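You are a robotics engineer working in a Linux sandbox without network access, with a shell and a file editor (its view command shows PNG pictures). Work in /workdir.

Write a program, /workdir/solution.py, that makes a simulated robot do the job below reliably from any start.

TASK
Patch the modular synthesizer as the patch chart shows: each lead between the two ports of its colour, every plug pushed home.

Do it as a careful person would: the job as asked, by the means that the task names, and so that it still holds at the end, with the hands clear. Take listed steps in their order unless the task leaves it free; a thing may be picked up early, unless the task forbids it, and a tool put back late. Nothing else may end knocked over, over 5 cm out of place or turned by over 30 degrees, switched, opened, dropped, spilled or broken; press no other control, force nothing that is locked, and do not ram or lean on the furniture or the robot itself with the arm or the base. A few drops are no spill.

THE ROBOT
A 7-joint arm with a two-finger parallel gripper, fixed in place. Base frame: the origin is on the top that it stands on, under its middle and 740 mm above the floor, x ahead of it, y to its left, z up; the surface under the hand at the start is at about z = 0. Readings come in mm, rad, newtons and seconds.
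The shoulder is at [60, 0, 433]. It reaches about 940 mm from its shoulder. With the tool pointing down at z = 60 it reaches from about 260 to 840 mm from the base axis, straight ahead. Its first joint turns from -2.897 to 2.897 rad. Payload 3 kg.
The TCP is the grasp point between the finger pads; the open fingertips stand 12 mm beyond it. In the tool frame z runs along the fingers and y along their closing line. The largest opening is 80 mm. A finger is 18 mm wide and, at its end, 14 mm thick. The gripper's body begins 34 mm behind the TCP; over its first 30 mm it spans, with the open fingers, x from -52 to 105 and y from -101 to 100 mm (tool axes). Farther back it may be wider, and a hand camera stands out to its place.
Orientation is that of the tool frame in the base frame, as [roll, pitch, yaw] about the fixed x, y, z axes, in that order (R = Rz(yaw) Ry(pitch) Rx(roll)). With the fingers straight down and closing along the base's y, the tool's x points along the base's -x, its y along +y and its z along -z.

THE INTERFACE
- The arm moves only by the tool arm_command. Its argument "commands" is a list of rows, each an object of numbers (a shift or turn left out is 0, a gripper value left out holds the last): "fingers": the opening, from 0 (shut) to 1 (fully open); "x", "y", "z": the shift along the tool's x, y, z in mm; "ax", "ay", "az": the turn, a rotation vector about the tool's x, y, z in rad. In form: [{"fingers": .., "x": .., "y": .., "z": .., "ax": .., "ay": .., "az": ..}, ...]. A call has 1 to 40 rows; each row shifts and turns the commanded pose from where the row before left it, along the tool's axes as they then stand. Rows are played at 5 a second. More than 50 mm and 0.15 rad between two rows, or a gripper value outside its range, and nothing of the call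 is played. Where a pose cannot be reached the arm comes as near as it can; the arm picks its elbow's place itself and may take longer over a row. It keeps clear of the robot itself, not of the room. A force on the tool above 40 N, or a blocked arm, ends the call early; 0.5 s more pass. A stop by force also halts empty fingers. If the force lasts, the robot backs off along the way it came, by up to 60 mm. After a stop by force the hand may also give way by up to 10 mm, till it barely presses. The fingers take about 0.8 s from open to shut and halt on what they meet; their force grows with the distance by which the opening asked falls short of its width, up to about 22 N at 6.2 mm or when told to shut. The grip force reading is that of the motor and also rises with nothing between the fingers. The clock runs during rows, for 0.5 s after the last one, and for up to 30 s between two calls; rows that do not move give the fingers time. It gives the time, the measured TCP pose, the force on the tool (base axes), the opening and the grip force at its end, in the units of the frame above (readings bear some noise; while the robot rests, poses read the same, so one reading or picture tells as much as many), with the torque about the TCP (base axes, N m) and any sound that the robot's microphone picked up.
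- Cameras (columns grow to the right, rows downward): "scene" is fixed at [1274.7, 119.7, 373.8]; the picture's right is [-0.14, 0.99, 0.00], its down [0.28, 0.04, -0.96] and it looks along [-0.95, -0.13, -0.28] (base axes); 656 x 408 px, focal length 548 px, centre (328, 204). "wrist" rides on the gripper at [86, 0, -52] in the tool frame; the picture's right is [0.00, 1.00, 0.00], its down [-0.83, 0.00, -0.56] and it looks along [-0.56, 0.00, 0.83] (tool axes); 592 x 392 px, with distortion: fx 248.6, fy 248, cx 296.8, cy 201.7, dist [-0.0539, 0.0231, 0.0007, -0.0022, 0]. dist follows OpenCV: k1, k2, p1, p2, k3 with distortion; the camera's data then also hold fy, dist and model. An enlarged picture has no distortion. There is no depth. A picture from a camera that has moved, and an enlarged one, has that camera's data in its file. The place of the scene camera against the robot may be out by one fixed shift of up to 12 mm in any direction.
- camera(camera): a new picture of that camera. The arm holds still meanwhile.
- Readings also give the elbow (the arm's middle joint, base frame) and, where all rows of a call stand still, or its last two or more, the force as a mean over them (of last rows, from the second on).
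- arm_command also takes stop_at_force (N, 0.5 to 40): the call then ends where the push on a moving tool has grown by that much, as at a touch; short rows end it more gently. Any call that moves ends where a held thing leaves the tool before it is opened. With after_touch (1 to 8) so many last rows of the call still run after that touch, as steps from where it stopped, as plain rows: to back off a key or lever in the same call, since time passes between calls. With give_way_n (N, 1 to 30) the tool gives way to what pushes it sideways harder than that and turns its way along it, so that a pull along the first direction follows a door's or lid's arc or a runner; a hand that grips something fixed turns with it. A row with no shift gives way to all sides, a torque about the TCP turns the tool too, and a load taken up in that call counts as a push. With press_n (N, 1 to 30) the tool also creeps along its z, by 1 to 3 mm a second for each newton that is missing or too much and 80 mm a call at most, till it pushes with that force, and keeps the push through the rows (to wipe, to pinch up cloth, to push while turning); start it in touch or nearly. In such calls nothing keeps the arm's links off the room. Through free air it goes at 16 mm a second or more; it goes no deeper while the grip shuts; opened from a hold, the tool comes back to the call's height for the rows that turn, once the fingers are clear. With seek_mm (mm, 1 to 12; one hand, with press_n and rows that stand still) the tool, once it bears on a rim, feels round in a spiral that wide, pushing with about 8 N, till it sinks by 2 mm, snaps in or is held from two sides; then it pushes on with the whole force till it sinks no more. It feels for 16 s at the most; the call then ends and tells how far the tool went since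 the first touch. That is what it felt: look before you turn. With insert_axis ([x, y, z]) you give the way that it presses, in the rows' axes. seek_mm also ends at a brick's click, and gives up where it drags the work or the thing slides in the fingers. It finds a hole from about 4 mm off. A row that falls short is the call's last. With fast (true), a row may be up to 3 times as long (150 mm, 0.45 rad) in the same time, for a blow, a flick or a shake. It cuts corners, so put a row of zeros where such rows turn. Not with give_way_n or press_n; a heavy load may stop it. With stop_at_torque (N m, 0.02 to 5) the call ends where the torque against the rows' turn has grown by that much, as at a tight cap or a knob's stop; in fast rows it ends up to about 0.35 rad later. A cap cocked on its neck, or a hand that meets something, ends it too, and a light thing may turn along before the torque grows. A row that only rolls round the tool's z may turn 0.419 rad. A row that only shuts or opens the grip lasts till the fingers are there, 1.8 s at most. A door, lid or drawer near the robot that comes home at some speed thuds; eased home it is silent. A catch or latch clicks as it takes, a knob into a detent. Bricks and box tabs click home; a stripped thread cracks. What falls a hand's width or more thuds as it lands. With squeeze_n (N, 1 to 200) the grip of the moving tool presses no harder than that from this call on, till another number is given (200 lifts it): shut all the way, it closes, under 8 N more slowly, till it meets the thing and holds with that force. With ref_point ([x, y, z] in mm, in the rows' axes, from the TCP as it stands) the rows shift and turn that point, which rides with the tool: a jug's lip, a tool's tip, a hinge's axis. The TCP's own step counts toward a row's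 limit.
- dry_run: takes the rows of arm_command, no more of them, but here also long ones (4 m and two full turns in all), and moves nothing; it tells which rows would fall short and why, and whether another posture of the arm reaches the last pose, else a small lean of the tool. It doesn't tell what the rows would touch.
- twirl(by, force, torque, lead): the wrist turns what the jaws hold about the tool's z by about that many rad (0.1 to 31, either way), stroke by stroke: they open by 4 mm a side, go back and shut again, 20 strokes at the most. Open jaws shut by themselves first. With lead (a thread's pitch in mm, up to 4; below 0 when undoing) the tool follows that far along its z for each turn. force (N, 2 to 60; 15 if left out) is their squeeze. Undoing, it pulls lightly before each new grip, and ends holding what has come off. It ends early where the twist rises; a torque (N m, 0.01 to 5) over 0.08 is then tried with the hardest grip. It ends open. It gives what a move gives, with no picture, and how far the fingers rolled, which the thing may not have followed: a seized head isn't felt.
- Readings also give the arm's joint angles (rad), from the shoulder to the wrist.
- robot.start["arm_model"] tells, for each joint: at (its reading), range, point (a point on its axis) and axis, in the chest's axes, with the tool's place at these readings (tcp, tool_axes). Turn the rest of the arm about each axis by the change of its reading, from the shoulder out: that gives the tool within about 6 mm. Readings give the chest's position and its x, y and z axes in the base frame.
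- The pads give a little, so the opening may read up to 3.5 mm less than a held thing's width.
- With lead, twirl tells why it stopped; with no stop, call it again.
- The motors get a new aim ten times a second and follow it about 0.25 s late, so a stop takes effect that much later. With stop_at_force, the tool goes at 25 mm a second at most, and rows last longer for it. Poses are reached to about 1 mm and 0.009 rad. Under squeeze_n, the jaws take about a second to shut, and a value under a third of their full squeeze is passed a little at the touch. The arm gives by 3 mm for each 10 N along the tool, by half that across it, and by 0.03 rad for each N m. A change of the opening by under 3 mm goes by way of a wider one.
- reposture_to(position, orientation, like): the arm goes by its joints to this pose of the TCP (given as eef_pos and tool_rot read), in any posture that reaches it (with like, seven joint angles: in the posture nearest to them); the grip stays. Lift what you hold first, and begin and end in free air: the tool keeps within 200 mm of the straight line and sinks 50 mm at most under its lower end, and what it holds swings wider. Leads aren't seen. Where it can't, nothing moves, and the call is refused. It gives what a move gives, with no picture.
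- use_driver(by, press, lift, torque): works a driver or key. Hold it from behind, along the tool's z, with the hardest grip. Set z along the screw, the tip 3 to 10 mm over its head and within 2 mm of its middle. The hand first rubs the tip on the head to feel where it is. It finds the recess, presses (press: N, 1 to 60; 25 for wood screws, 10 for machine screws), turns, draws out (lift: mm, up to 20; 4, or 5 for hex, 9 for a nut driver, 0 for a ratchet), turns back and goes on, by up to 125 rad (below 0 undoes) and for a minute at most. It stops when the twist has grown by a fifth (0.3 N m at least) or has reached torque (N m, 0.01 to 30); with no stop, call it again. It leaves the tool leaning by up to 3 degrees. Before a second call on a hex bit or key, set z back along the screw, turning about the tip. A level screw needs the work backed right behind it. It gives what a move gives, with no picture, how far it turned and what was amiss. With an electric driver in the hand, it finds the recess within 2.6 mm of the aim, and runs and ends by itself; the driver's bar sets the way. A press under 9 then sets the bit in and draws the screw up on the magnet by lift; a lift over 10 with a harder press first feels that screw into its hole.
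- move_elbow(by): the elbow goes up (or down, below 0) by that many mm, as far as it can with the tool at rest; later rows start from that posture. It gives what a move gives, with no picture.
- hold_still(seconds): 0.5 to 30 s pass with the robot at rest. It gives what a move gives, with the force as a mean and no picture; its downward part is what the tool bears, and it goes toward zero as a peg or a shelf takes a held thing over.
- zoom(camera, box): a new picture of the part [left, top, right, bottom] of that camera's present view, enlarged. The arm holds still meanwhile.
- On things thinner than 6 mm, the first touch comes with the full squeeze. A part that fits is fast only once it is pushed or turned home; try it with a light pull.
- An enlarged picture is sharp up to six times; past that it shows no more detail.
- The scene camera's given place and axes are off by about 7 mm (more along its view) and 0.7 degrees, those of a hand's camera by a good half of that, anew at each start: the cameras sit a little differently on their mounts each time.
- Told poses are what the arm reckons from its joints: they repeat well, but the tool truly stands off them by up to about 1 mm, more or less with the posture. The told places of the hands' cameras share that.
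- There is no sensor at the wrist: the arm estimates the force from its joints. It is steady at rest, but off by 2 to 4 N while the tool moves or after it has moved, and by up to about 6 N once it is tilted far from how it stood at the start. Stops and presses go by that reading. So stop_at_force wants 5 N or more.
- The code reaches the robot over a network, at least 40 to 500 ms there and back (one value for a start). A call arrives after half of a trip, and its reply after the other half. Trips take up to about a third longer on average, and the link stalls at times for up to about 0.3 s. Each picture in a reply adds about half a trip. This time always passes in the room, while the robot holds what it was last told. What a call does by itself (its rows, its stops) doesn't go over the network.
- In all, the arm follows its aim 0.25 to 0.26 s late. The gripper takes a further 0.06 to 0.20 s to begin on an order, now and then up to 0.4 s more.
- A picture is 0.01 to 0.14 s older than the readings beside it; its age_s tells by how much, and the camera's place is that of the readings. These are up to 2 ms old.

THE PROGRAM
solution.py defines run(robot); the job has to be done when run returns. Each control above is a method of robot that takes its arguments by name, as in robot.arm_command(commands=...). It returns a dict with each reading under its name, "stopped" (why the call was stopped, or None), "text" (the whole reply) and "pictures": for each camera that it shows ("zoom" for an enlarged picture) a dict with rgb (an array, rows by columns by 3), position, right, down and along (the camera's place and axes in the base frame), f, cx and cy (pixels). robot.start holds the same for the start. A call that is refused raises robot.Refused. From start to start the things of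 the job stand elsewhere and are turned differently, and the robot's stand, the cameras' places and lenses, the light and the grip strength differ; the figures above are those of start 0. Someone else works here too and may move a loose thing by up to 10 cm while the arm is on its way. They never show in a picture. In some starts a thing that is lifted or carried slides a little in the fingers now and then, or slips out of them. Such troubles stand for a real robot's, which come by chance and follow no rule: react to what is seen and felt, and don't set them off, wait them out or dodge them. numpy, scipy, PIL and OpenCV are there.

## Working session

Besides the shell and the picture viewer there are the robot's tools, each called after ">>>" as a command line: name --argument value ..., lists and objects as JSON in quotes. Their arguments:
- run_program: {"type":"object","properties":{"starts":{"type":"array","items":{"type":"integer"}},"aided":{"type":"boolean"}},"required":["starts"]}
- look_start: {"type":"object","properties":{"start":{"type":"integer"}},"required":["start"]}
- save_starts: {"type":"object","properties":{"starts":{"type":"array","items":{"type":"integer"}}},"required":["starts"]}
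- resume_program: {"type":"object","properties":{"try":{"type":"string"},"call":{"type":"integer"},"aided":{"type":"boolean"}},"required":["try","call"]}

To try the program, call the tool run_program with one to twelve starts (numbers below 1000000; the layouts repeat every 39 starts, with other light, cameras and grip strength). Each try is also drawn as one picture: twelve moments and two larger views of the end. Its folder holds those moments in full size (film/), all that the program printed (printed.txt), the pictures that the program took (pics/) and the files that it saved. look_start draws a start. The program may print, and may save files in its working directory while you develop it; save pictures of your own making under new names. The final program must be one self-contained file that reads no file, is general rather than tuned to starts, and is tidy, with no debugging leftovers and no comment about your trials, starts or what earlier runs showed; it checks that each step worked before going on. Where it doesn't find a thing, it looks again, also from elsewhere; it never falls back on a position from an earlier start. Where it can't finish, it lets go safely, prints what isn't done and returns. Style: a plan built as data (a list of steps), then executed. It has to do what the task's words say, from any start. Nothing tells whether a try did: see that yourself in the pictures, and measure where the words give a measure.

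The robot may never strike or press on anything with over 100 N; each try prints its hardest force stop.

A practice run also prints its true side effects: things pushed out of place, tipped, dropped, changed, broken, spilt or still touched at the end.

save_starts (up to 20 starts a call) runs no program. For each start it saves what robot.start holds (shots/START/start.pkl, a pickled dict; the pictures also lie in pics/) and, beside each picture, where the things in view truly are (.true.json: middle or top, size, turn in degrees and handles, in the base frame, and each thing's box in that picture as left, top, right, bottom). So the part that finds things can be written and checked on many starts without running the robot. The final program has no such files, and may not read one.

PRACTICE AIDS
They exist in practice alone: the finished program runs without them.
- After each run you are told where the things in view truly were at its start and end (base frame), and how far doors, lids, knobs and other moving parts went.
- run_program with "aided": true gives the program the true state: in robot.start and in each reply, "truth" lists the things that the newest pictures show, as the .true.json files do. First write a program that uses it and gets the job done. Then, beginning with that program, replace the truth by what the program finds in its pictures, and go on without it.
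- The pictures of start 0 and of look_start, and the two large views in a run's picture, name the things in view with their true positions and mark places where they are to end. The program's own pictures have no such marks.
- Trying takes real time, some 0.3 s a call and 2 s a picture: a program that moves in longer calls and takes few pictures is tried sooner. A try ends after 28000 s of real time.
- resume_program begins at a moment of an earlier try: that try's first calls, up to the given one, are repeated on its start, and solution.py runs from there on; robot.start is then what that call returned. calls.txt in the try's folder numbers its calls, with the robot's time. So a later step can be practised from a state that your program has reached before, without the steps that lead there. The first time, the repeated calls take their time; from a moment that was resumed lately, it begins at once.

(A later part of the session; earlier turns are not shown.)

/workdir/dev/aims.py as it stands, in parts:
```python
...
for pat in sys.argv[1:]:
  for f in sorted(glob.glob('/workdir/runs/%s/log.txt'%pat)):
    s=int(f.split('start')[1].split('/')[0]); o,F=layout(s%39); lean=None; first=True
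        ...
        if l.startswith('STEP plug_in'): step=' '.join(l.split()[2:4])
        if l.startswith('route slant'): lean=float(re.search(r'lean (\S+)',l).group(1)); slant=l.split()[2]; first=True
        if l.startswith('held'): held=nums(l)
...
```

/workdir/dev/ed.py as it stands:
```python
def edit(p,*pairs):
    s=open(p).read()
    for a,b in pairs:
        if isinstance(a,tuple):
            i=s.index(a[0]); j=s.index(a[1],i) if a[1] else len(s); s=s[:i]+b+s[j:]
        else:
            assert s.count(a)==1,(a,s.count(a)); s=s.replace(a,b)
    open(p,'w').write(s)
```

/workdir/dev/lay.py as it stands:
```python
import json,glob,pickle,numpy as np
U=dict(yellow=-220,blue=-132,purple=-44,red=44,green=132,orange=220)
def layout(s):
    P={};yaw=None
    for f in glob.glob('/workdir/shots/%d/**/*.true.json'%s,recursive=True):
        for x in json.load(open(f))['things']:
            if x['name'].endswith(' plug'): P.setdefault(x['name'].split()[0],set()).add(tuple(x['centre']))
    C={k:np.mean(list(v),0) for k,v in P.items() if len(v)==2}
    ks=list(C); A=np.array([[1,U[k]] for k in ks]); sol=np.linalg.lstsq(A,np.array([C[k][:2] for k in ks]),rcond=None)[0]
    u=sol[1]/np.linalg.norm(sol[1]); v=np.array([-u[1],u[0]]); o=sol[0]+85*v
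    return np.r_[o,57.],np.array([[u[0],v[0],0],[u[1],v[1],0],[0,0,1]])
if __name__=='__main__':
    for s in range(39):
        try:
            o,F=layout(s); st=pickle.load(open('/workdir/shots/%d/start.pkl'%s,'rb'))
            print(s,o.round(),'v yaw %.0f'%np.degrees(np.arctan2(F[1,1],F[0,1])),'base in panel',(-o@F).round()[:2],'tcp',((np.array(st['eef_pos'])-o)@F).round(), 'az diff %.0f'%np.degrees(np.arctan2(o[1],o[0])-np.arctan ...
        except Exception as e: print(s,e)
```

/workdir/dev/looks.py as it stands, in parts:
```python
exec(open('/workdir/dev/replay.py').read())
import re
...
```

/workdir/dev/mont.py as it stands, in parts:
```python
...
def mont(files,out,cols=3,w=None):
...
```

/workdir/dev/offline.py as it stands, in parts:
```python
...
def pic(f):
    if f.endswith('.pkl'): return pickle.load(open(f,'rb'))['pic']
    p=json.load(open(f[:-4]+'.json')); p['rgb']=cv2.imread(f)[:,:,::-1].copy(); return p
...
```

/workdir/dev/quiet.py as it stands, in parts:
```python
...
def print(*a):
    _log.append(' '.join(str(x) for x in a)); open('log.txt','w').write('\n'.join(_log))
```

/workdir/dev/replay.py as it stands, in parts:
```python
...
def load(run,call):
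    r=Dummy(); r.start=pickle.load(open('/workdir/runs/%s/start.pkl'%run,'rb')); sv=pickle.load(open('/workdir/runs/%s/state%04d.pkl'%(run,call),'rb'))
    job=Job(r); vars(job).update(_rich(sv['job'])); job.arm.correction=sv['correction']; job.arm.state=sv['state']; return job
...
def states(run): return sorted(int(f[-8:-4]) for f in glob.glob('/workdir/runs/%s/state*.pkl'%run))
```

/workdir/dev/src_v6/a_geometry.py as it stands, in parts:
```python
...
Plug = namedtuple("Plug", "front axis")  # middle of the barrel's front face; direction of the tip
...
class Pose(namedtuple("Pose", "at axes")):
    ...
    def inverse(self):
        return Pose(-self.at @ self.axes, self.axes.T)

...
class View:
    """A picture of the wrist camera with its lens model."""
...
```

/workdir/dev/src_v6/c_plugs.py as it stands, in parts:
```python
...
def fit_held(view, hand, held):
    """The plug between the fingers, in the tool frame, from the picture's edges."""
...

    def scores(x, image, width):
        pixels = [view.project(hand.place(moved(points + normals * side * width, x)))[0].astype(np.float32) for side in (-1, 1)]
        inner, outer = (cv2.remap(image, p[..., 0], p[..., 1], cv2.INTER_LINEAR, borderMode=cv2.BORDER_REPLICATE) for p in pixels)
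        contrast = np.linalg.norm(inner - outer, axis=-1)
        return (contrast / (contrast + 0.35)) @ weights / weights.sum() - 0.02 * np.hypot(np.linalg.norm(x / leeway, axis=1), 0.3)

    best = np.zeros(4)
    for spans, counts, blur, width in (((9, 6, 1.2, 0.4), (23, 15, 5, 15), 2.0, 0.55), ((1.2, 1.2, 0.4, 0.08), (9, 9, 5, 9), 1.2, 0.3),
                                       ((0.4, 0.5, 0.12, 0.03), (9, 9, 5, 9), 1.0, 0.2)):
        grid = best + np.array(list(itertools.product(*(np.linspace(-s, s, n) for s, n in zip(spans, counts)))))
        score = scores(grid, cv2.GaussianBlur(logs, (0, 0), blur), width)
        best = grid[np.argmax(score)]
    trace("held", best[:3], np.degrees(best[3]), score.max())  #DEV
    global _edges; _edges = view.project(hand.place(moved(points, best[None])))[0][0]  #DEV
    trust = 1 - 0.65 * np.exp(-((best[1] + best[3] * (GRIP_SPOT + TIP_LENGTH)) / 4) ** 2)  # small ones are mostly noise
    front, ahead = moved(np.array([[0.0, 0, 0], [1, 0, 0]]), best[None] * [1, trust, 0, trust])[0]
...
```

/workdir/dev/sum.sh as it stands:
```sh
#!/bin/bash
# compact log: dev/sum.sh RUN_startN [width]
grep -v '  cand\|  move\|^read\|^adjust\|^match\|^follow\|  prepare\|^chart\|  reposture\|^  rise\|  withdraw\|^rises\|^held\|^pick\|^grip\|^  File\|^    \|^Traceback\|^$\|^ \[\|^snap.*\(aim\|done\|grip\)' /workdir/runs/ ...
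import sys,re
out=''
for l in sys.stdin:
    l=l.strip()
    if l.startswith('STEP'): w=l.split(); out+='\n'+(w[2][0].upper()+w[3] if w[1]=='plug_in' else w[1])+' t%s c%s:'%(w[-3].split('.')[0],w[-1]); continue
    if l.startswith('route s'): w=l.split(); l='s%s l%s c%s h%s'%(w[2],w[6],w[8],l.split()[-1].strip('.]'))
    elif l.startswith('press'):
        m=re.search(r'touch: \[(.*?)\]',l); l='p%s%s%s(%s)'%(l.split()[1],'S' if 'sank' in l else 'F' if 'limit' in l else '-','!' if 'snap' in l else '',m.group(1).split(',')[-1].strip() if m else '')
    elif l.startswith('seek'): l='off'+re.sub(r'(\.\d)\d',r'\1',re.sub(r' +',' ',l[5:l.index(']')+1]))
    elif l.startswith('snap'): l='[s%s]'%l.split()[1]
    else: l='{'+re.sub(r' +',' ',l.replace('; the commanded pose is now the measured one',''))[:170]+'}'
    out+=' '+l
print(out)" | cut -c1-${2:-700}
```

```bash
cd /workdir; dev/sum.sh 024_start33 170 | sed -n 1,200p | grep -n -A45 "green Port(column=2" | head -90; ls runs/024_start33 | head -60
```

```text
calls.txt
film
film.png
log.txt
pics
printed.txt
s01_aim.png
s02_done.png
s03_aim.png
s04_done.png
s05_aim.png
s06_done.png
s07_aim.png
s08_done.png
s09_aim.png
s10_done.png
s11_aim.png
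s12_done.png
s13_aim.png
s14_done.png
s15_aim.png
s16_done.png
s17_aim.png
s18_done.png
s19_setback.png
s20_aim.png
s21_aim.png
s22_aim.png
s23_aim.png
s24_aim.png
s25_aim.png
s26_setback.png
s27_setback.png
s28_aim.png
s29_done.png
s30_aim.png
s31_done.png
s32_aim.png
s33_done.png
solution.py
start.pkl
state0000.pkl
state0023.pkl
state0060.pkl
state0094.pkl
state0125.pkl
state0150.pkl
state0178.pkl
state0205.pkl
state0233.pkl
state0259.pkl
state0289.pkl
state0304.pkl
state0376.pkl
state0401.pkl
state0429.pkl
state0454.pkl
```

```bash
cd /workdir; for s in 33 12 38 11 20 28; do echo == $s; dev/sum.sh 024_start$s 420; done; cat dev/mont.py
```

```text
== 33

survey t0 c0:
P5B t29 c23: s43 l40 c3.5 h28 p11S(-8.4) p18-(-1.7) off[ 3.2 -2.2 3.5] {stands [ 2.76 -1.7 0.04] [ 0.01 0.01 -1. ]} p22S!(-4.9)
P3B t123 c60: s54 l150 c4.8 h28 p11S(-7.0) p18-(-1.1) off[2.4 2.4 4.3] {stands [1.29 0.5 5.59] [ 0.06 0.1 -0.99]} p22S!(-5.1)
O4B t220 c94: s43 l30 c5.3 h28 p11S(-8.9) p18S!(-3.5) off[0.8 0.5 1.3]
O5F t285 c125: s-84 l-170 c6.3 h28 p11S!(-5.7) off[ 0.6 0.4 -1.4]
B2B t343 c150: s43 l30 c3.2 h28 p11S!(-5.9) off[-0.0 -0.2 0.6]
B4F t398 c178: s54 l150 c2.6 h28 p11S!(-5.9) off[-0.2 -0.5 0.3]
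Y1B t452 c205: s43 l10 c4.9 h28 p11S!(-6.3) off[1.0 1.1 0.2]
Y3F t517 c233: s54 l150 c5.9 h28 p11S(-8.4) p18S!(-4.6) off[-0.2 -0.1 -1.6]
G0B t581 c259: s43 l-10 c3.2 h28 p11S!(-12.8) off[-0.0 0.4 0.7]
G2F t645 c289: s-62 l-180 c4.3 h28 {SETBACK the green plug isn't where it was seen} [s19]
G2F t697 c304: s40 l-170 c5.7 h28 p11S(-8.9) p18-(-1.0) off[-1.6 5.5 1.4] {stands [-1.91 7.17 4.85] [ 0. -0.02 -1. ]} p11-(-3.6) off[-7.8 2.4 3.9] {stands [-7.6 1.02 -1.74] [-0.02 0.05 -1. ]} p11-(-0.9) off[-3.5 10.2 4.3] {stands [-2.54 6.25 1.31] [-0.03 0.13 -0.99]} p11-(-1.7) off[-3.3 -1.8 1.8] {stands [-3.29 -2.13 -0.79] [-0.01 0.04 -1. ]} p11S(-1.1) p18-(-0.2) off[-4.0 13.4 1.5] {stands [-4.21 14.29 2.48] [-0.01 
G2F t929 c376: s-84 l-180 c10.6 h28 p11S!(-5.7) off[-0.0 0.3 -0.3]
R0F t985 c401: s43 l70 c5.8 h28 p11S!(-5.6) off[-0.1 0.0 -1.8]
R1F t1049 c429: s-72 l-180 c4.8 h10 p11S!(-5.7) off[ 0.0 -0.8 0.5]
inspect t1112 c454: {real time 2767.086}
== 12

survey t0 c0:
P5B t38 c23: s43 l30 c2.9 h28 p11S!(-5.7) off[-0.4 -0.7 -0.6]
P3B t108 c53: s-62 l-180 c5.7 h28 p11S!(-5.2) off[ 0.3 -1.6 2.7]
O4B t183 c80: s43 l20 c3.8 h73 p11S!(-5.4) off[-0.2 -0.4 -0.8]
O5F t249 c108: s-72 l170 c7.9 h28 p11S!(-5.5) off[-0.1 0.4 1.9]
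B2B t308 c133: s43 l-10 c2.9 h28 p11S!(-5.7) off[ 0.0 -0.5 -0.8]
B4F t372 c161: {UNFILLED orange Port(column=5, row=0) 5.067} {SETBACK a plug has come out again} [s11]
O5F t392 c173: {UNFILLED orange Port(column=4, row=1) 6.539} {SETBACK a plug has come out again} [s12]
O4B t422 c191:
B4F t446 c209: s-62 l-180 c5.8 h73 p11S!(-6.0) off[0.1 0.1 2.5 ] {STOP stopped in row 4: the force on the tool changed by as much as was asked; the commanded pos [405.1 79.6 103.3] left [ 0.25 41.65 121.7 ] [-0.7, -1.1, -2.4]} [s14]
Y1B t524 c239: s43 l10 c3.5 h28 p11S!(-6.1) off[ 0.0 -0.5 -0.7]
Y3F t589 c267: s-62 l160 c3.8 h28 p11S(-8.6) p18-(-1.6) off[-1. -3.2 4.6] {stands [-0.24 -1.16 4.39] [-0.02 -0.09 -1. ]} p22S!(-3.0)
G0B t690 c301: {UNFILLED orange Port(column=5, row=0) 3.277} {SETBACK a plug has come out again} [s20]
O5F t716 c315: {UNFILLED orange Port(column=4, row=1) 10.266} {UNFILLED yellow Port(column=3, row=0) 5.887} {SETBACK a plug has come out again} [s21]
O4B t753 c341: {route none 0 0} {shift orange [105.72 -25.78 128.33] [ 65. -185. -25.] []} {pinch 2.6} {STOP stopped in row 4: the force on the tool changed by as much as was asked; the commanded pos [395.6 63.5 181.2] left [ 27.61 128.58 -149.09] [1.3, -1.3, 1.4]} {SETBACK no orange plug lay where it could be taken} [s22]
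O4B t800 c366: {MOVED [-0.09 -3.05 0. ] -1.231} {route none 0 0} {shift orange [102.95 -24.58 131.37] [ 54.95 -185. -25. ] []} {pinch 2.6} {STOP stopped in row 4: the force on the tool changed by as much as was asked; the commanded pos [398.4 59.4 183.7] left [ 38.94 136.86 -151.59] [-0.1, -2.5, 0.2]} {SETBACK no orange plug lay where it could be taken} [s23]
O4B t850 c391: {route none 0 0} {shift orange [103.58 -24.39 133.16] [ 51.28 -185. -25. ] []} {pinch 2.4} {STOP stopped in row 3: the force on the tool changed by as much as was asked; the commanded pos [396.3 56.3 187.3] left [ 44.71 139.88 -155.19] [-0.8, -4.5, 1.0]} {SETBACK no orange plug lay where it could be taken} [s24]
O4B t899 c416: {MOVED [-0.11 -1.21 0. ] -0.426} {route none 0 0} {shift orange [106.65 -22.35 134.57] [ 52.99 -185. -25. ] []} {pinch 2.6} {STOP stopped in row 5: the force on the tool changed by as much as was asked; the commanded pos [413.2 90.3 186. ] left [ 27.62 107.48 -153.89] [-0.4, -1.6, -0.1]} {SETBACK no orange plug lay where it could be taken} [s25] {RuntimeError: dev limit} {real time 1839.628}
== 38

survey t0 c0:
P5B t27 c23: s43 l30 c3.0 h28 p11S(-10.8) p18S!(-1.9) off[ 0.9 -0.9 0.4]
P3B t91 c54: s-72 l-180 c8.7 h28 p11S(-3.1) p18S!(-2.9) off[ 0.7 -0.9 0.1]
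O4B t190 c80: s40 l20 c8.1 h73 p11S!(-5.7) off[ 0.1 -0.1 0.3 ]
O5F t250 c108: s-72 l-170 c4.8 h28 p11S!(-5.9) off[-0.1 0.8 0.0]
B2B t308 c133: {UNFILLED orange Port(column=5, row=0) 4.259} {SETBACK a plug has come out again} [s9]
O5F t329 c145: {route none 0 0} {shift orange [91.04 15.39 68.24] [77.92 -9.29 27.54] [(37.34996268395301)]} {pinch 3.1} {STOP stopped in row 10: the force on the tool changed by as much as was asked; the commanded po [ 261.9 -265.3 114.9] left [ 7.67 3.06 -31.04] [-0.6, 3.2, 3.7]} {SETBACK no orange plug lay where it could be taken} [s10]
O5F t383 c178:
B2B t409 c198: s43 l30 c3.1 h28 p11S!(-5.1) off[ 0.3 -0.5 0.8]
B4F t476 c228: s54 l150 c3.9 h73 p11S!(-6.2) off[-0.0 1.0 0.3] {STOP stopped in row 3: the force on the tool changed by as much as was asked; the commanded pos [ 299.2 -244.7 93.1] left [ 58.59 14.32 131.9 ] [-5.0, -0.1, 0.9]} [s14]
Y1B t546 c258: s43 l0 c3.7 h28 p11S!(-12.8) off[-0.0 -0.5 0.2]
Y3F t607 c286: s-62 l160 c4.4 h28 {SETBACK the yellow plug isn't where it was seen} [s18]
Y3F t644 c303: s-84 l-180 c6.2 h28 p11S!(-5.4) off[-0.2 0.5 1.1]
G0B t709 c330: {UNFILLED orange Port(column=5, row=0) 5.931} {SETBACK a plug has come out again} [s21]
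O5F t734 c344: {route none 0 0} {SETBACK no orange plug lay where it could be taken} [s22]
O5F t817 c386: {route none 0 0} {SETBACK no orange plug lay where it could be taken} [s23]
O5F t891 c422: {route none 0 0} {SETBACK no orange plug lay where it could be taken} [s24] {RuntimeError: dev limit} {real time 1797.315}
== 11

survey t0 c0:
P5B t25 c23: s43 l40 c4.8 h28 p11S!(-6.1) off[0.9 0.4 1.6]
P3B t90 c53: s54 l-180 c2.1 h28 p11S!(-13.5) off[-0.5 2.2 0.1]
O4B t144 c80: {route none 0 0} {shift orange [241.49 -93.51 -32.5 ] [ 110. -185. -25.] []} {pinch 9.6} {SETBACK no orange plug lay where it could be taken} [s5]
O4B t202 c105: {route none 0 0} {shift orange [ 142.14 -168.95 -32.5 ] [ 82.76 -185. -25. ] []} {pinch 9.6} {SETBACK no orange plug lay where it could be taken} [s6]
O4B t248 c122: s40 l20 c6.2 h28 p11S(-5.4) p18S!(-4.2) off[ 0.5 -0.5 1.4]
O5F t310 c151: s54 l-180 c2.9 h28 {SETBACK the orange plug isn't where it was seen} [s9]
O5F t348 c166: s-62 l150 c6.4 h28 p11S!(-13.3) off[-1.0 0.2 -0.3]
B2B t422 c191: s43 l-10 c4.8 h28 {refused [ 0.11 -0.38 -0.47 2.74 0.69 1.15 0.85] [-1.73 0.91 1.77 2.36 -0.96 1.24 -3.33] it found no way there; nothing moved} {TROUBLE the way to the jack is out of reach} [s12] {SETBACK the way to the jack is out of reach} [s13]
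B2B t473 c216: s43 l-10 c8.0 h28 {refused [ 0.35 -0.21 -0.62 2.52 0.45 1.4 0.61] [-1.73 0.91 1.77 2.36 -0.96 1.24 -3.33] it found no way there; nothing moved} {TROUBLE the way to the jack is out of reach} [s14] {SETBACK the way to the jack is out of reach} [s15]
B2B t518 c239: s-54 l20 c12.7 h28 p11S!(-13.9) off[0.0 1.7 2.4]
B4F t578 c268: s54 l150 c1.3 h28 p11S!(-5.7) off[-0.3 0.9 1.2 ]
Y1B t628 c295: s43 l-10 c6.1 h28 {refused [-0.37 -0.31 0.09 2.66 0.38 1.59 0.33] [-1.9 1.2 1.94 2.61 -1.08 1.43 -2.98] it found no way there; nothing moved} {TROUBLE the way to the jack is out of reach} [s20] {SETBACK the way to the jack is out of reach} [s21]
Y1B t681 c318: s48 l20 c8.4 h28 {STOP stopped in row 3: the force on the tool changed by as much as was asked; the commanded pos [311.7 6. 31.1] left [ 0.14 0.07 -2.99] [0.5, 0.3, 2.2]} {SETBACK something lay in the hand's way to the yellow plug} [s22]
Y1B t728 c335: s43 l-10 c12.1 h28 {refused [-0.46 -0.41 -0.04 2.75 0.44 1.52 0.46] [-1.9 1.2 1.94 2.61 -1.08 1.43 -2.98] it found no way there; nothing moved} {TROUBLE the way to the jack is out of reach} [s23] {SETBACK the way to the jack is out of reach} [s24]
Y1B t780 c360: s48 l20 c17.9 h28 {refused [-1.14 -0.56 0.67 2.73 0.65 1.64 0.27] [-2.08 0.83 2.03 2.64 -0.82 1.13 -3.09] it found no way there; nothing moved} {TROUBLE the way to the jack is out of reach} [s25] {SETBACK the way to the jack is out of reach} [s26]
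Y1B t835 c386: s40 l-10 c23.3 h28 {refused [-1.77 -0.97 1.14 2.67 0.91 2.06 -0.02] [-1.92 0.95 1.91 2.53 -0.96 1.24 -3.32] it found no way there; nothing moved} {TROUBLE the way to the jack is out of reach} [s27] {SETBACK the way to the jack is out of reach} [s28]
Y1B t890 c412: {route none 26 26} {SETBACK no yellow plug lay where it could be taken} [s29] {RuntimeError: dev limit} {real time 1774.915}
== 20

survey t0 c0:
P5B t25 c23: s48 l30 c3.6 h28 p11S!(-14.4) off[ 1.5 0.5 -1.5]
P3B t91 c55: s54 l150 c2.8 h28 p11S(-9.1) p18S!(-4.3) off[-1.1 -3.0 -2.0]
O4B t166 c83: s40 l20 c5.2 h28 p11S(-9.5) p18S!(-4.3) off[ 0.8 1.1 -0.9]
O5F t232 c114: s-84 l-170 c7.0 h28 p11S!(-5.9) off[ 0.5 -0.4 -0.6]
B2B t291 c139: s43 l40 c3.9 h28 p11S!(-14.0) off[ 0.5 0.6 -1.7]
B4F t347 c167: s54 l150 c2.5 h28 p11S!(-13.1) off[-0.8 -0.6 -1.5]
Y1B t402 c194: s40 l40 c5.3 h28 p11S!(-13.0) off[ 0.1 0.5 -1.1]
Y3F t464 c222: s54 l150 c3.0 h28 p11S!(-6.7) off[-0.0 -0.0 -2.1]
G0B t519 c247: s43 l20 c3.3 h28 p11S!(-6.7) off[ 0.1 0.2 -1.1]
G2F t587 c279: s-62 l-170 c5.9 h28 p11S(-7.0) p18-(-1.5) off[0.1 1.2 3.7] {stands [ 0.49 -0.68 3.43] [-0.05 0.03 -1. ]} p22S!(-4.3)
R0F t664 c311: s40 l70 c7.0 h28 p11S!(-5.7) off[ 0.3 0.2 -1.2]
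R1F t730 c341: s-84 l-180 c8.6 h28 p11S!(-6.0) off[ 0.0 0.1 -0.2]
inspect t781 c366: {real time 1733.08}
== 28

survey t0 c0:
P5B t30 c23: s43 l30 c3.1 h28 p11S!(-5.9) off[-0.1 -0.7 -0.2]
P3B t98 c55: s-62 l-180 c5.4 h28 p11S!(-6.6) off[-0.1 -0.0 1.8 ]
O4B t175 c82: s43 l30 c5.4 h73 p11S!(-6.1) off[ 0.1 -0.5 -0.5]
O5F t235 c110: s40 l160 c12.0 h28 p11S!(-13.9) off[ 0.8 3.1 -0.5]
B2B t293 c135: {MOVED [0.27 1.39 0. ] 0.445} s43 l40 c3.6 h28 p11S!(-5.9) off[ 0.2 -0.9 -0.4]
B4F t351 c163: s54 l150 c4.9 h10 p11S!(-6.0) off[ 0.1 -0.6 -0.6]
Y1B t422 c190: s43 l40 c4.6 h28 p11S!(-6.2) off[ 0.1 -0.0 -0.8]
Y3F t485 c218: s54 l150 c2.9 h28 p11S!(-12.3) off[ 0.2 0.1 -0.4]
G0B t541 c245: s43 l40 c3.8 h28 p11S!(-6.1) off[ 0.3 -0.8 -0.8]
G2F t612 c277: s54 l150 c3.8 h28 p11S!(-5.7) off[ 0.5 0.5 -0.0]
R0F t674 c302: s43 l70 c5.7 h28 p11S!(-5.7) off[-0.1 -0.3 -0.7]
R1F t741 c332: s-84 l-180 c7.7 h28 p11S!(-5.7) off[-0.3 -0.1 0.2]
inspect t797 c357: {real time 1831.848}
import sys, cv2, numpy as np
def mont(files,out,cols=3,w=None):
    ims=[cv2.imread(f) if isinstance(f,str) else f for f in files]
    w=w or max(i.shape[1] for i in ims)
    ims=[cv2.resize(i,(w,int(i.shape[0]*w/i.shape[1])),interpolation=cv2.INTER_AREA if i.shape[1]>w else cv2.INTER_CUBIC) for i in ims]
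    h=max(i.shape[0] for i in ims)
    rows=-(-len(ims)//cols); o=np.zeros((rows*h,cols*w,3),np.uint8)
    for k,i in enumerate(ims):
        y,x=k//cols*h,k%cols*w; o[y:y+i.shape[0],x:x+w]=i
        if isinstance(files[k],str): cv2.putText(o,files[k].split('/')[-1][:-4],(x+3,y+14),0,0.5,(0,255,255),1)
    cv2.imwrite(out,o)
if __name__=='__main__':
    mont(sys.argv[4:],sys.argv[1],int(sys.argv[2]),int(sys.argv[3]) or None)
```

```bash
cd /workdir; ls runs/024_start33/pics | grep zoom | awk -F_ '$1>=335 && $1<=400' | tr '\n' ' '; grep -n "held\|^pick\|^grip" runs/024_start33/log.txt | sed -n '/green/,$p' | tail -32 | cut -c1-200
```

```text
342_zoom.json 342_zoom.png 362_zoom.json 362_zoom.png 365_zoom.json 365_zoom.png 369_zoom.json 369_zoom.png 371_zoom.json 371_zoom.png 375_zoom.json 375_zoom.png 378_zoom.json 378_zoom.png 380_zoom.json 380_zoom.png 383_zoom.json 383_zoom.png 387_zoom.json 387_zoom.png 389_zoom.json 389_zoom.png 392_zoom.json 392_zoom.png 395_zoom.json 395_zoom.png 397_zoom.json 397_zoom.png 400_zoom.json 400_zoom.png 413:grip 9.4 [-0.28  0.53  0.19]
419:held [0.   0.25 0.2 ] -1.576 0.49
423:press 11 4.5 stopped in row 3: it sank and bears again, or is held from two sides; the commanded pose is now the measured one ['the tool went since the first touch: [-0.4, -1.0, -12.8]', 'heard: s
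459:pick green [-178.76 -137.69  -36.25] [ 0.14 -0.79 -0.6 ] refit [ 0.23 -0.16 -1.25] [1.   1.   0.96 0.45] held [-15.01   0.    12.87]
495:pick green [-178.65 -137.72  -36.19] [ 0.14 -0.79 -0.6 ] refit [-0.17 -0.39 -0.37] [1.   1.   0.93 1.  ] held [ 8.78  0.   16.86]
498:grip 9.2 [ 0.01 -0.93 -0.46]
500:held [ 0.72 -0.96  0.48] -12.851 0.325
504:press 11 4.5 stopped in row 3: it sank and bears again, or is held from two sides; the commanded pose is now the measured one ['the tool went since the first touch: [1.3, -3.4, -8.9]'] 9.5 [1.2, -
507:held [-2.85 -1.56  0.26] -13.649 0.332
510:held [-3.27 -0.7   0.28] -4.42 0.313
516:held [ 2.45 -0.2  -0.74] -1.31 0.315
519:held [-7.46 -1.36  0.6 ] -12.544 0.318
525:held [-3.89 -0.21  0.2 ] -6.671 0.317
528:held [-3.55  1.1  -0.86] -5.443 0.314
534:held [-0.94 -0.12 -0.52] -0.409 0.322
537:held [-3.67  0.08 -0.6 ] 0.123 0.307
541:press 11 4.5 stopped in row 3: it sank and bears again, or is held from two sides; the commanded pose is now the measured one ['the tool went since the first touch: [2.2, -4.5, -1.1]'] 9.4 [-1.7, 
544:held [-4.61 -1.32  0.6 ] -1.289 0.281
547:held [ 5.21 -0.44  1.26] 0.859 0.326
553:held [-3.17 -0.12  0.14] -0.716 0.279
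594:pick green [-189.52 -105.85  -40.24] [-0.45 -0.84 -0.29] refit [ 0.16 -0.14 -0.72] [1.   1.   1.   0.96] held [-16.91   0.     9.49]
597:grip 9.5 [-0.15 -0.13 -0.52]
599:held [ 0.   -0.73  0.32] 2.128 0.601
603:press 11 4.5 stopped in row 3: it sank and bears again, or is held from two sides; the commanded pose is now the measured one ['the tool went since the first touch: [0.2, 0.4, -5.7]', 'heard: snap
644:pick red [ 65.75 -73.85 -40.55] [-0.  1. -0.] refit [ 0.12  0.04 -0.07] [1. 1. 1. 1.] held [ 4.92  0.   21.94]
647:grip 9.9 [ 0.56  0.32 -0.32]
653:held [2.55 0.25 0.34] 3.151 0.449
657:press 11 4.5 stopped in row 3: it sank and bears again, or is held from two sides; the commanded pose is now the measured one ['the tool went since the first touch: [0.1, 0.1, -5.6]', 'heard: snap
695:pick red [ -78.72 -169.62  -37.63] [-0.1  -0.87 -0.49] refit [ 0.05 -0.22 -1.46] [1. 1. 1. 1.] held [-16.17   0.     9.14]
698:grip 9.9 [-0.24  0.41  0.66]
700:held [-0.1  -1.16  0.34] 1.146 0.627
704:press 11 4.5 stopped in row 3: it sank and bears again, or is held from two sides; the commanded pose is now the measured one ['the tool went since the first touch: [0.0, 0.0, -5.7]', 'heard: snap
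```

```bash
cd /workdir; R=runs/024_start33; python3 dev/mont.py view/m.png 3 500 $R/pics/342_zoom.png $R/pics/362_zoom.png $R/pics/365_zoom.png $R/pics/369_zoom.png $R/pics/375_zoom.png $R/s20_aim.png
```

```text
(no output)
```

View /workdir/view/m.png

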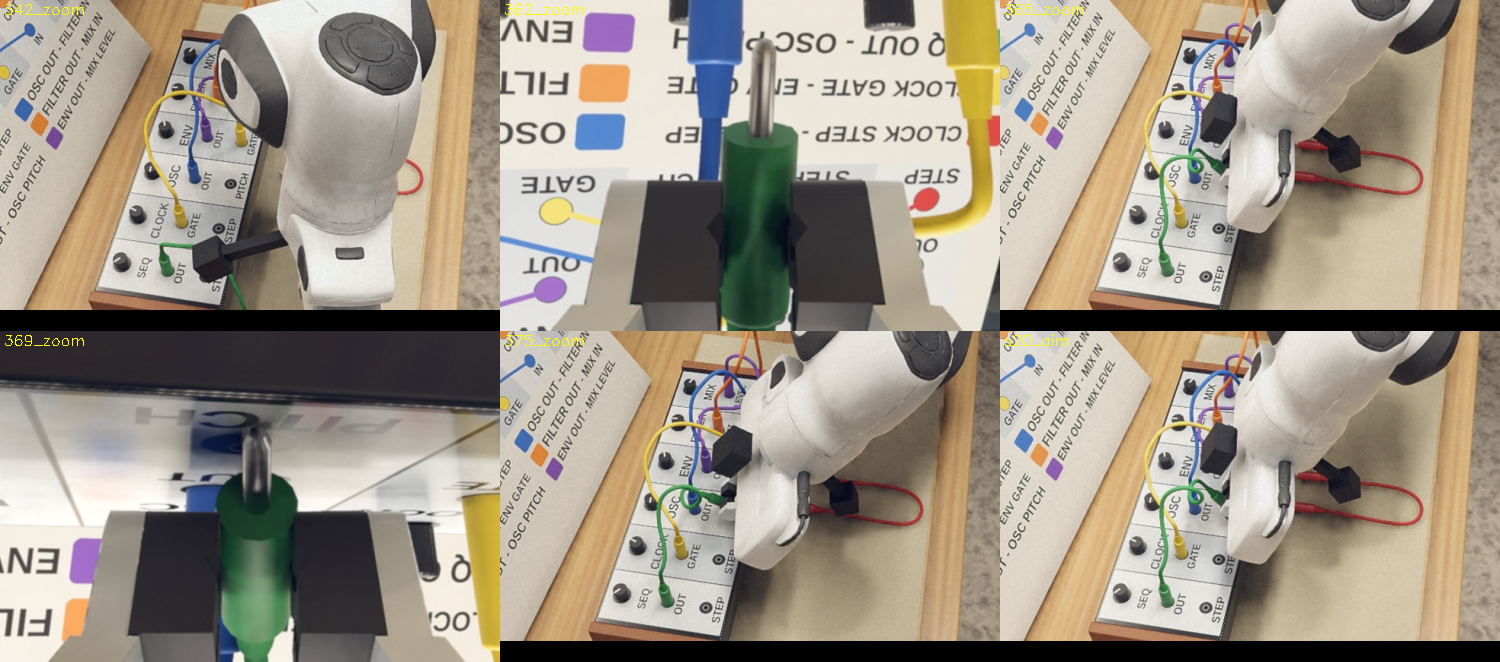

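```bash
cd /workdir; for r in runs/022_* runs/024_*; do echo -n "$r: "; grep "^held" $r/log.txt | awk '{printf "%.2f(%d) ", $NF, $(NF-1)}'; echo; done
```

```text
runs/022_start12: 
runs/022_start3: 0.64(1) 0.55(17) 0.54(3) 0.62(0) 0.31(-2) 0.57(5) 0.61(1) 0.49(3) 0.64(0) 0.47(0) 0.57(4) 0.56(0) 0.61(6) 0.60(2) 
runs/022_start33: 0.48(-1) 0.39(-5) 0.25(-4) 0.40(-8) 0.40(7) 0.40(2) 0.31(3) 0.40(7) 0.41(0) 0.40(-6) 0.40(0) 0.41(0) 
runs/022_start5: 0.51(2) 0.51(-4) 0.46(3) 0.53(1) 0.48(0) 0.53(-1) 0.43(0) 0.45(3) 0.46(0) 0.56(2) 0.48(3) 0.52(4) 
runs/022_start7: 0.59(1) 0.46(-10) 0.54(-11) 0.54(-4) 0.19(0) 0.48(2) 0.58(2) 0.61(0) 0.49(-6) 0.61(-1) 0.46(-7) 0.38(-7) 0.55(2) 0.60(0) 0.56(-2) 0.60(2) 
runs/022_start9: 0.59(3) 0.61(3) 0.64(2) 0.51(-6) 0.47(-5) 0.61(1) 0.63(4) 0.61(1) 0.55(1) 0.67(4) 0.60(0) 0.64(1) 0.56(-9) 0.37(7) 0.34(3) 0.32(-3) 0.60(0) 
runs/024_start11: 0.60(0) 0.54(-5) 0.48(0) 0.57(4) 0.58(3) 0.59(4) 
runs/024_start12: 0.50(1) 0.46(0) 0.53(1) 0.56(2) 0.60(-1) 0.54(0) 0.62(0) 0.49(5) 0.60(-2) 
runs/024_start20: 0.43(6) 0.50(7) 0.46(0) 0.53(4) 0.44(4) 0.48(5) 0.52(1) 0.44(-3) 0.41(1) 0.57(-4) 0.56(1) 0.48(4) 0.56(4) 
runs/024_start28: 0.51(2) 0.51(-8) 0.50(0) 0.55(4) 0.62(0) 0.50(0) 0.60(0) 0.45(1) 0.59(0) 0.48(0) 0.57(2) 0.55(3) 
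runs/024_start33: 0.46(-2) 0.36(0) 0.35(-7) 0.23(1) 0.41(-1) 0.58(0) 0.44(0) 0.42(0) 0.51(-3) 0.45(0) 0.49(-1) 0.33(-12) 0.33(-13) 0.31(-4) 0.32(-1) 0.32(-12) 0.32(-6) 0.31(-5) 0.32(0) 0.31(0) 0.28(-1) 0.33(0) 0.28(0) 0.60(2) 0.45(3) 0.63(1) 
runs/024_start38: 0.50(1) 0.58(2) 0.49(1) 0.53(1) 0.57(1) 0.51(2) 0.59(0) 0.49(2) 
```

```bash
cd /workdir; cat dev/replay.py dev/offline.py; grep -l fit_held dev/*.py; cat runs/024_start33/pics/362_zoom.json | head -30; sed -n 355,372p runs/024_start33/calls.txt | cut -c1-200
```

```text
exec(open('/workdir/dev/offline.py').read())
_h=open('/workdir/dev/hooks.py').read(); exec(_h[_h.index('def _plain'):_h.index('def checkpoint')])
class Dummy:
    class Refused(Exception): pass
def load(run,call):
    r=Dummy(); r.start=pickle.load(open('/workdir/runs/%s/start.pkl'%run,'rb')); sv=pickle.load(open('/workdir/runs/%s/state%04d.pkl'%(run,call),'rb'))
    job=Job(r); vars(job).update(_rich(sv['job'])); job.arm.correction=sv['correction']; job.arm.state=sv['state']; return job
def views_of(job,run,nums): return [View(pic(glob.glob('/workdir/runs/%s/pics/%03d_*.png'%(run,n))[0]),job.arm.correction) for n in nums]
def states(run): return sorted(int(f[-8:-4]) for f in glob.glob('/workdir/runs/%s/state*.pkl'%run))
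import sys,glob,json,pickle,os,time
import numpy as np,cv2
np.set_printoptions(precision=2,suppress=True,linewidth=170)
def trace(*a): print(*[round(float(x),3) if isinstance(x,(float,np.floating)) else x for x in a])
exec(''.join(open(f).read() for f in sorted(glob.glob('/workdir/src/[a-z]_*.py'))))
def pic(f):
    if f.endswith('.pkl'): return pickle.load(open(f,'rb'))['pic']
    p=json.load(open(f[:-4]+'.json')); p['rgb']=cv2.imread(f)[:,:,::-1].copy(); return p
sys.path.insert(0,'/workdir/dev')
from lay import layout
def draw(sils,plugs,name='view/m.png',half=40,k=5,centres=None):
    rows=[]
    for j,p in enumerate(plugs):
        row=[]
        for s in sils:
            c=s.view.project(middle_of(p))[0]; M=np.array([[k,0,k*(half-c[0])],[0,k,k*(half-c[1])]],float)
            im=cv2.warpAffine(s.view.rgb,M,(2*half*k,2*half*k),flags=cv2.INTER_CUBIC)[:,:,::-1].copy()
            M2=np.array([[k/2,0,k*(half-c[0])-k/4],[0,k/2,k*(half-c[1])-k/4]],float); f=cv2.warpAffine(s.field,M2,im.shape[:2],borderValue=-9)
            cs,_=cv2.findContours((f>0).astype(np.uint8),cv2.RETR_LIST,cv2.CHAIN_APPROX_NONE); cv2.drawContours(im,cs,-1,(255,255,255),1)
            P,cl=outline(p,s.view.pose.at)
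            for u in s.view.project(P[cl])[0]: cv2.circle(im,tuple(int(round(t)) for t in (u-c+half)*k),2,(0,0,0),-1)
            row.append(im)
        rows.append(np.hstack(row))
    cv2.imwrite(name,np.vstack(rows))
dev/t5.py
dev/t9.py
{"position": [508.7, 214.7, 97.1], "right": [0.9844, 0.176, 0.0004], "down": [0.0472, -0.2657, 0.9629], "along": [0.1697, -0.9478, -0.2699], "f": 786.2, "cx": 301.0, "cy": -83.4, "age_s": 0.032}355 854.2 s arm_command
356 854.4 s zoom
357 867.8 s arm_command
358 885.1 s arm_command
359 885.9 s arm_command
360 886.1 s zoom
361 887.6 s arm_command
362 887.7 s zoom
363 889.3 s arm_command
364 890.3 s arm_command
365 890.4 s zoom
366 909.8 s arm_command
367 910.6 s arm_command
368 910.8 s zoom
369 912.3 s arm_command
370 912.5 s zoom
371 913.4 s arm_command
372 918.3 s arm_command
```

```bash
cd /workdir; cat > dev/t18.py <<'EOF'
"""re-run fit_held on recorded zooms. usage: t18.py run [from to]"""
exec(open('/workdir/dev/replay.py').read())
import re
def held_cases(run):
    log=open('/workdir/runs/%s/log.txt'%run).read().split('\n')
    zs=[f for f in sorted(glob.glob('/workdir/runs/%s/pics/*_zoom.png'%run),key=lambda f:int(os.path.basename(f).split('_')[0])) if np.linalg.norm(json.load(open(f[:-4]+'.json'))['position'][:2])<1000 and json.load(open(f[:-4]+'.json'))['f']<900]
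    out=[];k=0;slant=front=None
    for l in log:
        if l.startswith('route slant'): slant=np.radians(float(l.split()[2]))
        if l.startswith('pick'): front=np.array([float(x) for x in l[l.rindex('[')+1:-1].split()])
        if l.startswith('held') and k<len(zs): out.append((zs[k],Plug(front,np.array([np.sin(slant),0,np.cos(slant)])),l)); k+=1
    return out
if __name__=='__main__':
    run=sys.argv[1]; job=load(run,states(run)[1]); ims=[]
    for f,held,l in held_cases(run)[int(sys.argv[2]) if len(sys.argv)>2 else 0:int(sys.argv[3]) if len(sys.argv)>3 else None]:
        v=View(pic(f),job.arm.correction); t=time.time(); print(os.path.basename(f),l,end=' -> '); fit_held(v,v.told@job.arm.mount.inverse(),held)
        im=v.rgb[:,:,::-1].copy()
        for u in _edges: cv2.circle(im,tuple(int(round(x)) for x in u),2,(255,0,255),-1)
        ims.append(im[:,150:450])
    from mont import mont
    mont(ims,'view/m.png',6,250); print('cpu',time.time()-t)
EOF
python3 - <<'EOF'
exec(open('dev/ed.py').read())
edit('src/c_plugs.py',("((9, 6, 1.2, 0.4), (23, 15, 5, 15), 2.0, 0.55)","((9, 6, 1.2, 0.75), (23, 15, 5, 27), 2.0, 0.55)"))
EOF
python3 dev/t18.py 024_start33 11 23
```

```text
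362_zoom.png held [ 0.72 -0.96  0.48] -12.851 0.325 -> Traceback (most recent call last):
  File "/workdir/dev/t18.py", line 16, in <module>
    v=View(pic(f),job.arm.correction); t=time.time(); print(os.path.basename(f),l,end=' -> '); fit_held(v,v.told@job.arm.mount.inverse(),held)
                                                                                               ~~~~~~~~^^^^^^^^^^^^^^^^^^^^^^^^^^^^^^^^^^^^^^^
  File "<string>", line 619, in fit_held
  File "<string>", line 611, in scores
  File "<string>", line 611, in <genexpr>
cv2.error: OpenCV(4.12.0) /io/opencv/modules/imgproc/src/imgwarp.cpp:1713: error: (-215:Assertion failed) dst.cols < SHRT_MAX && dst.rows < SHRT_MAX && src.cols < SHRT_MAX && src.rows < SHRT_MAX in function 'remap'
```

View /workdir/view/m.png

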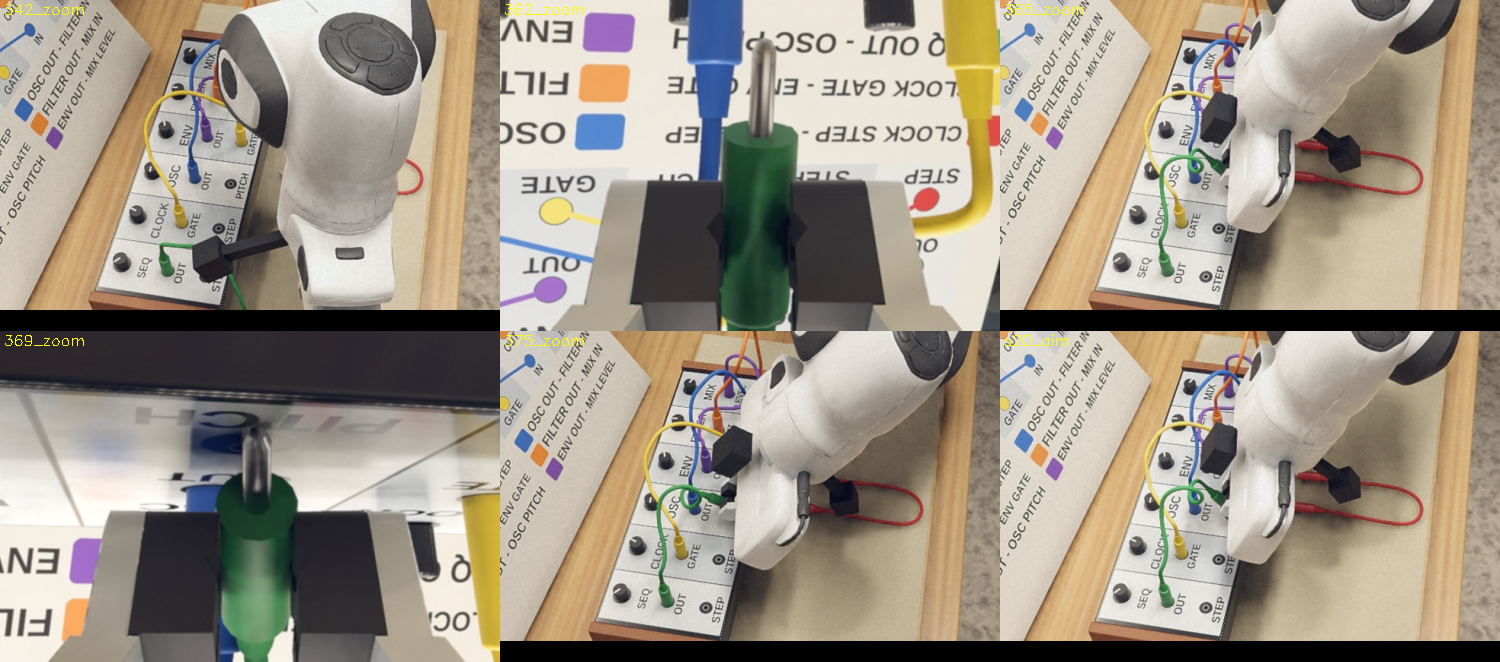

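```bash
cd /workdir; sed -i 's/((9, 6, 1.2, 0.75), (23, 15, 5, 27), 2.0, 0.55)/((9, 6, 1.2, 0.75), (19, 13, 5, 25), 2.0, 0.55)/' src/c_plugs.py; python3 dev/t18.py 024_start33 11 23
```

```text
362_zoom.png held [ 0.72 -0.96  0.48] -12.851 0.325 -> held [ 0.7  -0.8   0.48] -13.035 0.325
369_zoom.png held [-2.85 -1.56  0.26] -13.649 0.332 -> held [-3.7  -1.27  0.54] -8.021 0.333
371_zoom.png held [-3.27 -0.7   0.28] -4.42 0.313 -> held [-3.3  -0.52  0.28] -4.44 0.313
378_zoom.png held [ 2.45 -0.2  -0.74] -1.31 0.315 -> held [ 2.4  -0.5  -0.74] -2.149 0.317
380_zoom.png held [-7.46 -1.36  0.6 ] -12.544 0.318 -> held [-7.5  -1.57  0.6 ] -12.175 0.319
387_zoom.png held [-3.89 -0.21  0.2 ] -6.671 0.317 -> held [-3.9  -0.15  0.2 ] -6.589 0.317
389_zoom.png held [-3.55  1.1  -0.86] -5.443 0.314 -> held [-3.7  -1.98  0.46] -3.581 0.284
395_zoom.png held [-0.94 -0.12 -0.52] -0.409 0.322 -> held [-0.8  -0.12 -0.66] 1.003 0.327
397_zoom.png held [-3.67  0.08 -0.6 ] 0.123 0.307 -> held [-3.7  0.  -0.6] 0.0 0.307
405_zoom.png held [-4.61 -1.32  0.6 ] -1.289 0.281 -> held [-4.7  -1.32  0.6 ] -2.435 0.281
407_zoom.png held [ 5.21 -0.44  1.26] 0.859 0.326 -> held [ 5.1  -0.9   1.14] 1.003 0.321
413_zoom.png held [-3.17 -0.12  0.14] -0.716 0.279 -> held [-3.2  -0.12  0.14] -1.146 0.279
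cpu 0.4524521827697754
```

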